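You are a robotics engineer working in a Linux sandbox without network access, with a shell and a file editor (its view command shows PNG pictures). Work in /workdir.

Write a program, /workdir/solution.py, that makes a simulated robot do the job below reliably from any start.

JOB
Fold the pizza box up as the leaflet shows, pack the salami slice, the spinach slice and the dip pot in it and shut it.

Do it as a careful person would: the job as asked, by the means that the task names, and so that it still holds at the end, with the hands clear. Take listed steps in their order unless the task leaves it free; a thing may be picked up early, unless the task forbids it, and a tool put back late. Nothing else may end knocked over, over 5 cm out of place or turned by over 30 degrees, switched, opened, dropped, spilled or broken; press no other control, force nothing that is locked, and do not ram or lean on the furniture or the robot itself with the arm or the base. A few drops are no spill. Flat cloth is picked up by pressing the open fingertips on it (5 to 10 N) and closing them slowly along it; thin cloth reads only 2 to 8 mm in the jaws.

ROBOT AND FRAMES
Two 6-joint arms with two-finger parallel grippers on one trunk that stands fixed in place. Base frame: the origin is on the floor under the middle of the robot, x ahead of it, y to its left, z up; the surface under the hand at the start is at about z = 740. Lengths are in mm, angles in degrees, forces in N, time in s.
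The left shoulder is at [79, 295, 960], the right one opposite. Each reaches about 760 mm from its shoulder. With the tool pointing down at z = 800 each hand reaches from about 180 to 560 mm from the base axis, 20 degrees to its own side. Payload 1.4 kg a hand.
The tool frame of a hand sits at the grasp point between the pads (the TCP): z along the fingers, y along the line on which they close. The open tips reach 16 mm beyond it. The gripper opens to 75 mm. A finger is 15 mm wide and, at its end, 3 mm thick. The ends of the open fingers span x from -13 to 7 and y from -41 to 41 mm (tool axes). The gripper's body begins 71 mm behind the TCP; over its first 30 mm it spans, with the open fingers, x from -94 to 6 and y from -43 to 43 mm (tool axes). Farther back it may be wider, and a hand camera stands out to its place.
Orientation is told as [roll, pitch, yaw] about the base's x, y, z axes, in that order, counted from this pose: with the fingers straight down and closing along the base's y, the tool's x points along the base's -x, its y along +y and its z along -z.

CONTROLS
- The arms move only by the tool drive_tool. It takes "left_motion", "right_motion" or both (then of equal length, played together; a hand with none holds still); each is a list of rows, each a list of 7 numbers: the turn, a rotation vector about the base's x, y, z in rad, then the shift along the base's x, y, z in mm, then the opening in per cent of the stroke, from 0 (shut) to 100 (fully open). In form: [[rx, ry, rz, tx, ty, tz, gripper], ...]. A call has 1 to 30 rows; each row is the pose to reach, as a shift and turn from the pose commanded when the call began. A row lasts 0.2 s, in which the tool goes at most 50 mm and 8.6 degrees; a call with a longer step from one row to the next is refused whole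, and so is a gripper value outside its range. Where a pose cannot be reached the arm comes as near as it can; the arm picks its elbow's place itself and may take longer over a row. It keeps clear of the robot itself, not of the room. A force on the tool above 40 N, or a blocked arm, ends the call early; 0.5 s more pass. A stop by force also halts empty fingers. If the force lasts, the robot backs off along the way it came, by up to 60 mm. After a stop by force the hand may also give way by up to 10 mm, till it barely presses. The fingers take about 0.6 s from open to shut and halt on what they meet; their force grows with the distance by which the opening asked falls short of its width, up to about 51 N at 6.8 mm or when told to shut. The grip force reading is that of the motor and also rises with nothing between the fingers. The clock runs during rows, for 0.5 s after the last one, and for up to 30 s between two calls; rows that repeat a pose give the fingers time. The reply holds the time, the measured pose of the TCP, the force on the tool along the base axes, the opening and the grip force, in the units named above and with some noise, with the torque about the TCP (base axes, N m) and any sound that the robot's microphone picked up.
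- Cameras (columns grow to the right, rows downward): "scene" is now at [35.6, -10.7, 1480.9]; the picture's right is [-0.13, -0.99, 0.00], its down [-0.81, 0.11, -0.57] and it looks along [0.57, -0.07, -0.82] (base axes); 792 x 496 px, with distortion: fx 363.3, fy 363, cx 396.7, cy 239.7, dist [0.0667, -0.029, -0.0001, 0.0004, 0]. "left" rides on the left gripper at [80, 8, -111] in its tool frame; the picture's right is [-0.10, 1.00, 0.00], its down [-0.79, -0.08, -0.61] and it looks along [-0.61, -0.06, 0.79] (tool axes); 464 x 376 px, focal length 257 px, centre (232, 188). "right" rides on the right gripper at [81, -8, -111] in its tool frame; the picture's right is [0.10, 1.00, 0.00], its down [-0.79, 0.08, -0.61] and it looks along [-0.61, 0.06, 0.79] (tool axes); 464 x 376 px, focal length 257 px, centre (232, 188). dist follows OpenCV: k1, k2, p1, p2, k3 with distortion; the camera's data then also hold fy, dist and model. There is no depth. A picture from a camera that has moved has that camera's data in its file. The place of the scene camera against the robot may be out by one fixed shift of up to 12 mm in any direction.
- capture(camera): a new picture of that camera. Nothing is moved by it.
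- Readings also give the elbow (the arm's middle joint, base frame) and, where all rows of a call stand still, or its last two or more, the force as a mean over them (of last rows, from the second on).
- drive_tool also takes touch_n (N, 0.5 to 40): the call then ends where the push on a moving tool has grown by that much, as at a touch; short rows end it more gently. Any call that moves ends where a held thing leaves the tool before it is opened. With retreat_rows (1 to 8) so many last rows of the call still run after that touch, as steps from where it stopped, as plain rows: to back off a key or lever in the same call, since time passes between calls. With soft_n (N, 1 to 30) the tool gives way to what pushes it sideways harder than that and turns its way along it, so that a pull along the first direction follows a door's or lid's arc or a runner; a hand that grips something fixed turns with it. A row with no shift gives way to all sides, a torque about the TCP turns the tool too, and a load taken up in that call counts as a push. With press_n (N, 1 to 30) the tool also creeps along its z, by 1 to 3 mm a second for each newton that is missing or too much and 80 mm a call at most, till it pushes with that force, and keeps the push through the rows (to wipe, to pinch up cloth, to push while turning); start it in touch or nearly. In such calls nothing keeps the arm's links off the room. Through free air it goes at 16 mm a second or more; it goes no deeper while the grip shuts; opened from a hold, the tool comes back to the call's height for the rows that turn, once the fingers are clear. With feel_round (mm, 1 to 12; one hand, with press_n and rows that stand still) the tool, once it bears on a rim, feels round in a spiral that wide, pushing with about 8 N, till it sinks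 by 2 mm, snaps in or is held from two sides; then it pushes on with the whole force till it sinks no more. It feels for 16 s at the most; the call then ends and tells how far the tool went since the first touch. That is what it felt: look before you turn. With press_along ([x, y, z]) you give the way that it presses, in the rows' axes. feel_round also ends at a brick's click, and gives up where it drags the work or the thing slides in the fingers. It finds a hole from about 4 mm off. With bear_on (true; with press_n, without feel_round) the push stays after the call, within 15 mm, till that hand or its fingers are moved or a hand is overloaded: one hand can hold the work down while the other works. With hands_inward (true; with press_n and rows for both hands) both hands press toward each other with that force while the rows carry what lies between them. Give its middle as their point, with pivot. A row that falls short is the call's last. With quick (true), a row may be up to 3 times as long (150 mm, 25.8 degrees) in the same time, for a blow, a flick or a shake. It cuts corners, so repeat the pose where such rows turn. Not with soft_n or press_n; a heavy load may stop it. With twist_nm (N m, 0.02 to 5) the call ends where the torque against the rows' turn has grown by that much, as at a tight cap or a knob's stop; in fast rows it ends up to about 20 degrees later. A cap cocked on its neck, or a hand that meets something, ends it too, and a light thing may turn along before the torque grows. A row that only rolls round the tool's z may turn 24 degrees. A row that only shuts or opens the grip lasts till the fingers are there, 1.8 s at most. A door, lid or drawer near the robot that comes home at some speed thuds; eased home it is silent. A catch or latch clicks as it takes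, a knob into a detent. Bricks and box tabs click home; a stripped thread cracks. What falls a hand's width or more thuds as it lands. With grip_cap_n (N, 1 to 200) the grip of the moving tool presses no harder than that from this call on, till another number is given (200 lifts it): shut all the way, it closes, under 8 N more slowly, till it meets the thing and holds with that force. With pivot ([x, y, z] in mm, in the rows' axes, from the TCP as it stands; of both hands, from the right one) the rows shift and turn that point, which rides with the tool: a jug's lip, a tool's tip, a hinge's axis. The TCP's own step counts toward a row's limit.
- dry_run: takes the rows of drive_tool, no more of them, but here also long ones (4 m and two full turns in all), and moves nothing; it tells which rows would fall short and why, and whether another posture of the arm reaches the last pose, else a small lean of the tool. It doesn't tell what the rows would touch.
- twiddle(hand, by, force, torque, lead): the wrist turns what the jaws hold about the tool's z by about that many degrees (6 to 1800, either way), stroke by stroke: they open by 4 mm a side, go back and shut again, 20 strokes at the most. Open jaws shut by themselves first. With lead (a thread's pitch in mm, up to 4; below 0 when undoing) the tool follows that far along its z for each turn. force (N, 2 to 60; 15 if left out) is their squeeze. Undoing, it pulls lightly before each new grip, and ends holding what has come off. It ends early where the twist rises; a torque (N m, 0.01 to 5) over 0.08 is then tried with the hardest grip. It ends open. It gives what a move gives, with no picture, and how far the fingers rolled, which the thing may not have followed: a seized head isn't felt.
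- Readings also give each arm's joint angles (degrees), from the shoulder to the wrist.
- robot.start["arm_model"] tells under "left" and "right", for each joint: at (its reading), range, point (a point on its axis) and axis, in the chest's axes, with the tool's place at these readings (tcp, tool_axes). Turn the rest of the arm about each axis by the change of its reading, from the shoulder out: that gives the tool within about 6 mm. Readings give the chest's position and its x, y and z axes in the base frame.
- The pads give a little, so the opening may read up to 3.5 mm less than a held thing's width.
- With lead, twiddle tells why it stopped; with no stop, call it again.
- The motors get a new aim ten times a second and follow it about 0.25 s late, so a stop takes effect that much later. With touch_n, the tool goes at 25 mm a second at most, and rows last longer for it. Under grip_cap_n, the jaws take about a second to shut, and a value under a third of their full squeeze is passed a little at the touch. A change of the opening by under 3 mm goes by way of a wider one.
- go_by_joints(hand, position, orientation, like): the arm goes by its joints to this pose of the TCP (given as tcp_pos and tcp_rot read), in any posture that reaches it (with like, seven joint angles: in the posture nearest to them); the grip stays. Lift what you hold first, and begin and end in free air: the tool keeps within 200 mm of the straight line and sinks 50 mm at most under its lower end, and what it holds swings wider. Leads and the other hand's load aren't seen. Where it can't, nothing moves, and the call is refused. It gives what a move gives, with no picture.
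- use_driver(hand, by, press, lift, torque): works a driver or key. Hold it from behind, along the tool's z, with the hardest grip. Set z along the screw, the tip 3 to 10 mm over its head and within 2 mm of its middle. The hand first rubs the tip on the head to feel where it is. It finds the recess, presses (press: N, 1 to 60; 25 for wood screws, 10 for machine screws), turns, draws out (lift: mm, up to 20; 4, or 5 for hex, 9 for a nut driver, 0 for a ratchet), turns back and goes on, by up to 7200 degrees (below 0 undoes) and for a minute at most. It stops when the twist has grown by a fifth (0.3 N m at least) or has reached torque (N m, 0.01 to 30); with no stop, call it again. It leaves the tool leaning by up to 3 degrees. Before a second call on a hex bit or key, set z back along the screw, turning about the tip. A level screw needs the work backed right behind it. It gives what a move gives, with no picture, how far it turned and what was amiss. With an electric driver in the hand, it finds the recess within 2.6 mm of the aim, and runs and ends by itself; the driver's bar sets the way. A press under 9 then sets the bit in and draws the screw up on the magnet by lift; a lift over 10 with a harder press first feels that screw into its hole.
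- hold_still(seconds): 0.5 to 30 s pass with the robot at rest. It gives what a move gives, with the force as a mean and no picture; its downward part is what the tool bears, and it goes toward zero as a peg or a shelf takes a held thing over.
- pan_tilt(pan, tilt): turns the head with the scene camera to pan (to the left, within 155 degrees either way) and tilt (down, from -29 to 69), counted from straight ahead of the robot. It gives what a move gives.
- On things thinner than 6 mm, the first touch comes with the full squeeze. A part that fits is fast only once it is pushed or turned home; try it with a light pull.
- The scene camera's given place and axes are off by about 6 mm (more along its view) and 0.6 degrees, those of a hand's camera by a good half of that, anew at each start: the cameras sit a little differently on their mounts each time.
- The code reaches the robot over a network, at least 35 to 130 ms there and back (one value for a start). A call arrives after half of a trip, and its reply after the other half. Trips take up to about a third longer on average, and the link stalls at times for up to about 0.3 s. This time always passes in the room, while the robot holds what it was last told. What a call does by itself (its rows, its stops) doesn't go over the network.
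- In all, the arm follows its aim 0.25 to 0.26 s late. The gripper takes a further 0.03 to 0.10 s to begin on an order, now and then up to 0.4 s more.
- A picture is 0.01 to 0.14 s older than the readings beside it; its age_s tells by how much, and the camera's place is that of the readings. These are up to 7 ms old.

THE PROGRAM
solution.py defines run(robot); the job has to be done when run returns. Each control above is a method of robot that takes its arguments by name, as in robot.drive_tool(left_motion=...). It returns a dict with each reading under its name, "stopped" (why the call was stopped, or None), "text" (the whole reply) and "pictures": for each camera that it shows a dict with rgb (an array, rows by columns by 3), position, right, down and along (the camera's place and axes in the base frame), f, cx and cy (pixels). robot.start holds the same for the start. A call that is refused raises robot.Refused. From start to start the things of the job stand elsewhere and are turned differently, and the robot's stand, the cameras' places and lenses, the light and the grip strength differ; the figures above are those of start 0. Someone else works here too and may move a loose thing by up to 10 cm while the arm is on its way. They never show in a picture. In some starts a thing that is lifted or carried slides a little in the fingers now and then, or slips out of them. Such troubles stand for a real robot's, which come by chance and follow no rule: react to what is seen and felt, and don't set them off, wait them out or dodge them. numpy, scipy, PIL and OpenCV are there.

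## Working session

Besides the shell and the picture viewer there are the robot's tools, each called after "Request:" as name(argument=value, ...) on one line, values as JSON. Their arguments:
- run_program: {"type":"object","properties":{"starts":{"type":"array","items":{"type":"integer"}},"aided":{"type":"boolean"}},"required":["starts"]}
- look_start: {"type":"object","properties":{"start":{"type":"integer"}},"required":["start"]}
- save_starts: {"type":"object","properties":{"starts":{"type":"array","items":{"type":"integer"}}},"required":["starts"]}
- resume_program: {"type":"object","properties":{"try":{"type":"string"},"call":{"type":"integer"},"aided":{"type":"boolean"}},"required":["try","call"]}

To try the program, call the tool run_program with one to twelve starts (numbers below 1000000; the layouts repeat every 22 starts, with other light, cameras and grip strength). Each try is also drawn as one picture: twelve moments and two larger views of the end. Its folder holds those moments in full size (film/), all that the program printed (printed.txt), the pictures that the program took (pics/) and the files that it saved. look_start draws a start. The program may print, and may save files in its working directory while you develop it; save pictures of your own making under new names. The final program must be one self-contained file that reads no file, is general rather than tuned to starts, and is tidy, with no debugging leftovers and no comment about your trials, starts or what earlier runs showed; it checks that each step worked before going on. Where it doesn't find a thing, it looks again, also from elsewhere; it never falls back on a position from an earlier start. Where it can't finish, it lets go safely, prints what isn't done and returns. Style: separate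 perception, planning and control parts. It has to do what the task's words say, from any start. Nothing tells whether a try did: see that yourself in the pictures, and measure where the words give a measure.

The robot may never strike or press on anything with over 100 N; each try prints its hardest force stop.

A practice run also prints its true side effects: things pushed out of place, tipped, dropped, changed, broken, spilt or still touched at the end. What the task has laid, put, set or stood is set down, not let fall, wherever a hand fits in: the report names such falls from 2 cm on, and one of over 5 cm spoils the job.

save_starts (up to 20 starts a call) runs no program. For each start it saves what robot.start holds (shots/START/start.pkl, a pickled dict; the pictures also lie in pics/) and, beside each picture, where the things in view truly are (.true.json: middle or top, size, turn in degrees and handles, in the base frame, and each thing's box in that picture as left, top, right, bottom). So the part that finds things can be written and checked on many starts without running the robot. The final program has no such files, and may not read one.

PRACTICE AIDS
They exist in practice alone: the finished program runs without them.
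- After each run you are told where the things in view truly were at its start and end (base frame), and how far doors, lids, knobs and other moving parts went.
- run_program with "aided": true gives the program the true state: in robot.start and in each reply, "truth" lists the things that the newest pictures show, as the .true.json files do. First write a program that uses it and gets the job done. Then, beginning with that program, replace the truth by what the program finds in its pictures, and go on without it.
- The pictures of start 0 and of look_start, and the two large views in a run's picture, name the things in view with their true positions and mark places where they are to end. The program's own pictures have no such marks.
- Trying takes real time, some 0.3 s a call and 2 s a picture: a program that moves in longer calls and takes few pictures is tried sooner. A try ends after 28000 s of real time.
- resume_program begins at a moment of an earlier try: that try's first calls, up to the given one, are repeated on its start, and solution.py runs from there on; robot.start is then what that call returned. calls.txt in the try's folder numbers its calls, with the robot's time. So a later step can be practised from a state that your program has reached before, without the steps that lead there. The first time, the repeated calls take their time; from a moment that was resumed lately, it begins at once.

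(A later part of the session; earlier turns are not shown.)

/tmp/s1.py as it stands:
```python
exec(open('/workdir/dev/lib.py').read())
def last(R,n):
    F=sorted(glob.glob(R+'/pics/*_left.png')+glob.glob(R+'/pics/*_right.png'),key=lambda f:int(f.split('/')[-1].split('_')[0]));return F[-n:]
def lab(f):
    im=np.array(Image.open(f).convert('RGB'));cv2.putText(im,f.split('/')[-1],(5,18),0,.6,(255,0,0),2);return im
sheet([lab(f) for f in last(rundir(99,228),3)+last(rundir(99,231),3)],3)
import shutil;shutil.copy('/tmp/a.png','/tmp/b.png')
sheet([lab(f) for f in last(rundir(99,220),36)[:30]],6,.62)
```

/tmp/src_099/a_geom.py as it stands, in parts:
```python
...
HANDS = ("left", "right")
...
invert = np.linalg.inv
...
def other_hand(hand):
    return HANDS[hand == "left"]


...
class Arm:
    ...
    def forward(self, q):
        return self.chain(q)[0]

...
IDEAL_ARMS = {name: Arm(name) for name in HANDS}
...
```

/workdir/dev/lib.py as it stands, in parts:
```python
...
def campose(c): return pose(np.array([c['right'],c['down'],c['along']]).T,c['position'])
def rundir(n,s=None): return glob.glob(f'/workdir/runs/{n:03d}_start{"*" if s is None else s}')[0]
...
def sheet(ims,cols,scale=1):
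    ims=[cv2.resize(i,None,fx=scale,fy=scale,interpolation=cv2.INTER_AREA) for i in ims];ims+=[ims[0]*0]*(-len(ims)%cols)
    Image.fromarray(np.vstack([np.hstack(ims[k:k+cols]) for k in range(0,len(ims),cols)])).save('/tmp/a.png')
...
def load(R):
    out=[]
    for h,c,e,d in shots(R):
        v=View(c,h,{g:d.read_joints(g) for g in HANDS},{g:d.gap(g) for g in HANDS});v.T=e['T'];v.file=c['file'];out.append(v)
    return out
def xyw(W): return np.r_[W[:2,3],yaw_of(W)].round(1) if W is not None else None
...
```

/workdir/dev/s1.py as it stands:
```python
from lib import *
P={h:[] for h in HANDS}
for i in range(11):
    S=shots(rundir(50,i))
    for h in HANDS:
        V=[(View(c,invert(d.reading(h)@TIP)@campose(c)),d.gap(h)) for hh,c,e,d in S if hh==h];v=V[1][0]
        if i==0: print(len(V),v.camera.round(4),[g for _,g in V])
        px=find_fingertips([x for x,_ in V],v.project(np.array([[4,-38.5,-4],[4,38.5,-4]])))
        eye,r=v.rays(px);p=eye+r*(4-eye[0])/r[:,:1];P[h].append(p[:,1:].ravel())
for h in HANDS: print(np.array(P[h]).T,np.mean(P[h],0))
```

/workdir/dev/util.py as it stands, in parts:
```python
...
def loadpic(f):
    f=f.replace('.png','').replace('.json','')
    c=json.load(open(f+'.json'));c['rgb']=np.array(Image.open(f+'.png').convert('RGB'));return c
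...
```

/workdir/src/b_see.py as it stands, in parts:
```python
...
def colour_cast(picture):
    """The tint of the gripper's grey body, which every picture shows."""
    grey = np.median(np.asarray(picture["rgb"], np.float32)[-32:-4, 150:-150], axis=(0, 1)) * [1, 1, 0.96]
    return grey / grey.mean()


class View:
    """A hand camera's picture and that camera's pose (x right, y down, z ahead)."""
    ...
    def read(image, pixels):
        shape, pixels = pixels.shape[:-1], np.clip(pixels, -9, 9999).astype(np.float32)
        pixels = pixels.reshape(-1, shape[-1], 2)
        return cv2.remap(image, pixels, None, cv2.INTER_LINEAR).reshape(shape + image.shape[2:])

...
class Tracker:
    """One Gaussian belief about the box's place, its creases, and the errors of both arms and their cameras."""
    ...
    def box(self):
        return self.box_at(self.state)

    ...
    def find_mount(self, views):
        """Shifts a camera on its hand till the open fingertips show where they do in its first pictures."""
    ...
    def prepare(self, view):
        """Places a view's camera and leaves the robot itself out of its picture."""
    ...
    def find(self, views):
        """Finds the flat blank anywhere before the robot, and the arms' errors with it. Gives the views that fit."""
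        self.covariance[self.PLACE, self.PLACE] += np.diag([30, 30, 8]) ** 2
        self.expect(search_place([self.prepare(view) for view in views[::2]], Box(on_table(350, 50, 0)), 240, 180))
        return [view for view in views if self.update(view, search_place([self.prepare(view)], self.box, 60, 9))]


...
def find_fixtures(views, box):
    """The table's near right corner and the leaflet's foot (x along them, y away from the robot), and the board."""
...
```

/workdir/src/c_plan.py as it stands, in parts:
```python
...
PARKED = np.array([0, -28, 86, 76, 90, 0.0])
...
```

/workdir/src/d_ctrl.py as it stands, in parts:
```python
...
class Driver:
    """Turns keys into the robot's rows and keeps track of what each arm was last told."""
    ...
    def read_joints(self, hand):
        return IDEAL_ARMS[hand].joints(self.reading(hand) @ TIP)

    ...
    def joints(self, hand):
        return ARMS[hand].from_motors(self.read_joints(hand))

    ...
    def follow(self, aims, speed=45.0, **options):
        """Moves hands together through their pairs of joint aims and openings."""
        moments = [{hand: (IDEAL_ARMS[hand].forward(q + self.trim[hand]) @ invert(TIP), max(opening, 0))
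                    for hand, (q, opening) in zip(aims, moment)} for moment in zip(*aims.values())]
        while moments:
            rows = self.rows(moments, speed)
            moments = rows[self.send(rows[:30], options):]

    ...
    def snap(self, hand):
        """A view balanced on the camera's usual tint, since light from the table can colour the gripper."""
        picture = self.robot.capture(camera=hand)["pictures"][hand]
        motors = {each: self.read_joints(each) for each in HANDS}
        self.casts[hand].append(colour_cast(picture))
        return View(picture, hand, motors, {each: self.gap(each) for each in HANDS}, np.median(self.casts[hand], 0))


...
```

View /tmp/a.png

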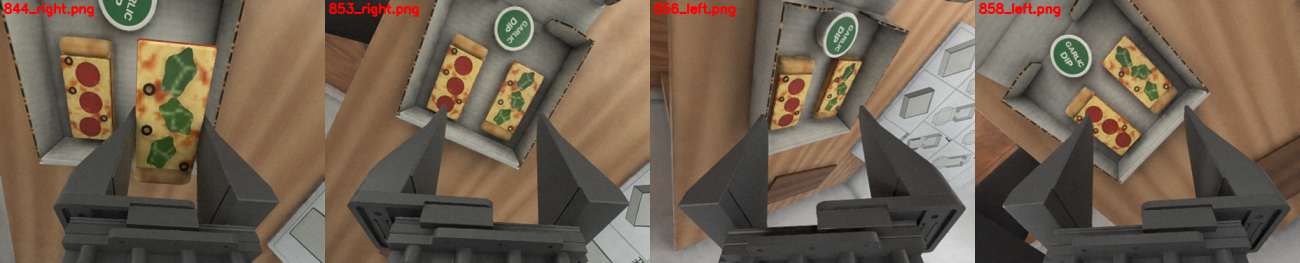

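```bash
cd /workdir; cat > /tmp/s9.py <<'E'
exec(open('/tmp/s1.py').read().split('sheet(')[0])
gain=float(sys.argv[1]);st=pickle.load(open('/workdir/shots/258/start.pkl','rb'))
d=Driver.__new__(Driver);d.reply=st
M={h:invert(IDEAL_ARMS[h].forward(d.read_joints(h)))@campose(st['pictures'][h]) for h in HANDS}
F=[f for f in last(rundir(102,258),999) if '/000_' not in f];C={h:[] for h in HANDS};V=[]
for f in F[:30]:
    h=f[:-4].split('_')[-1];c=loadpic(f);C[h].append(colour_cast(c))
    q={h:IDEAL_ARMS[h].joints(campose(c)@invert(M[h])),other_hand(h):np.array(PARKED,float)}
    v=View(c,h,q,{g:75. for g in HANDS},np.median(C[h],0)/(gain if h=='left' else 1));v.n=f.split('/')[-1][:5];V.append(v)
t=Tracker();t.find_mount(V[:4]);t.find_mount(V[4:8]);ok=t.find(V[:8])
print(gain,'fit',[v.n for v in ok],xyw(t.box.where),'true 396 28 29','cast',np.median(C['left'],0),'white',[round(float(v.white.mean()),2) for v in V[:8]],flush=True)
print(gain,[xyw(w) for w in find_fixtures([t.prepare(v) for v in V[:8]],t.box)],flush=True)
W=[v for v in V if 44<int(v.n[:3])<66]
for k in range(2,min(len(W),5)+1):
    r=t.follow(W[max(0,k-3):k],());print(gain,W[k-1].n,r,xyw(t.box.where),flush=True)
E
(timeout 70 dev/py /tmp/s9.py 1 > /tmp/g1.txt 2>&1 &); timeout 70 dev/py /tmp/s9.py 1.45; sleep 4; cat /tmp/g1.txt
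```

```text
1.45 fit ['003_l', '006_l', '009_l', '011_l', '015_r', '018_r', '020_r', '023_r'] [394.4  29.5  29.2] true 396 28 29 cast [1.1  1.02 0.88] white [0.5, 0.38, 0.5, 0.54, 0.38, 0.47, 0.37, 0.43]
1.45 [array([ 249.5, -452.4,  -89.4]), array([724.4,  37.5, -92.6]), array([ 557.4, -279.9,  -97.4])]
1.45 053_r True [362.7  19.2  22.9]
1.45 056_r True [361.8  19.4  22.9]
1.45 060_l True [361.2  19.3  22.9]
1.45 063_l True [361.3  19.1  22.8]
1.0 fit ['003_l', '006_l', '009_l', '011_l', '015_r', '018_r', '020_r', '023_r'] [394.4  29.5  29.2] true 396 28 29 cast [1.1  1.02 0.88] white [0.39, 0.35, 0.47, 0.46, 0.38, 0.47, 0.37, 0.43]
1.0 [array([ 249.5, -452.4,  -89.4]), array([728.4,  36.6, -92.6]), array([ 557.4, -279.9,  -97.4])]
1.0 053_r True [362.6  19.2  22.9]
1.0 056_r True [361.8  19.3  22.9]
1.0 060_l True [361.2  19.3  22.9]
1.0 063_l True [361.3  19.2  22.8]
```

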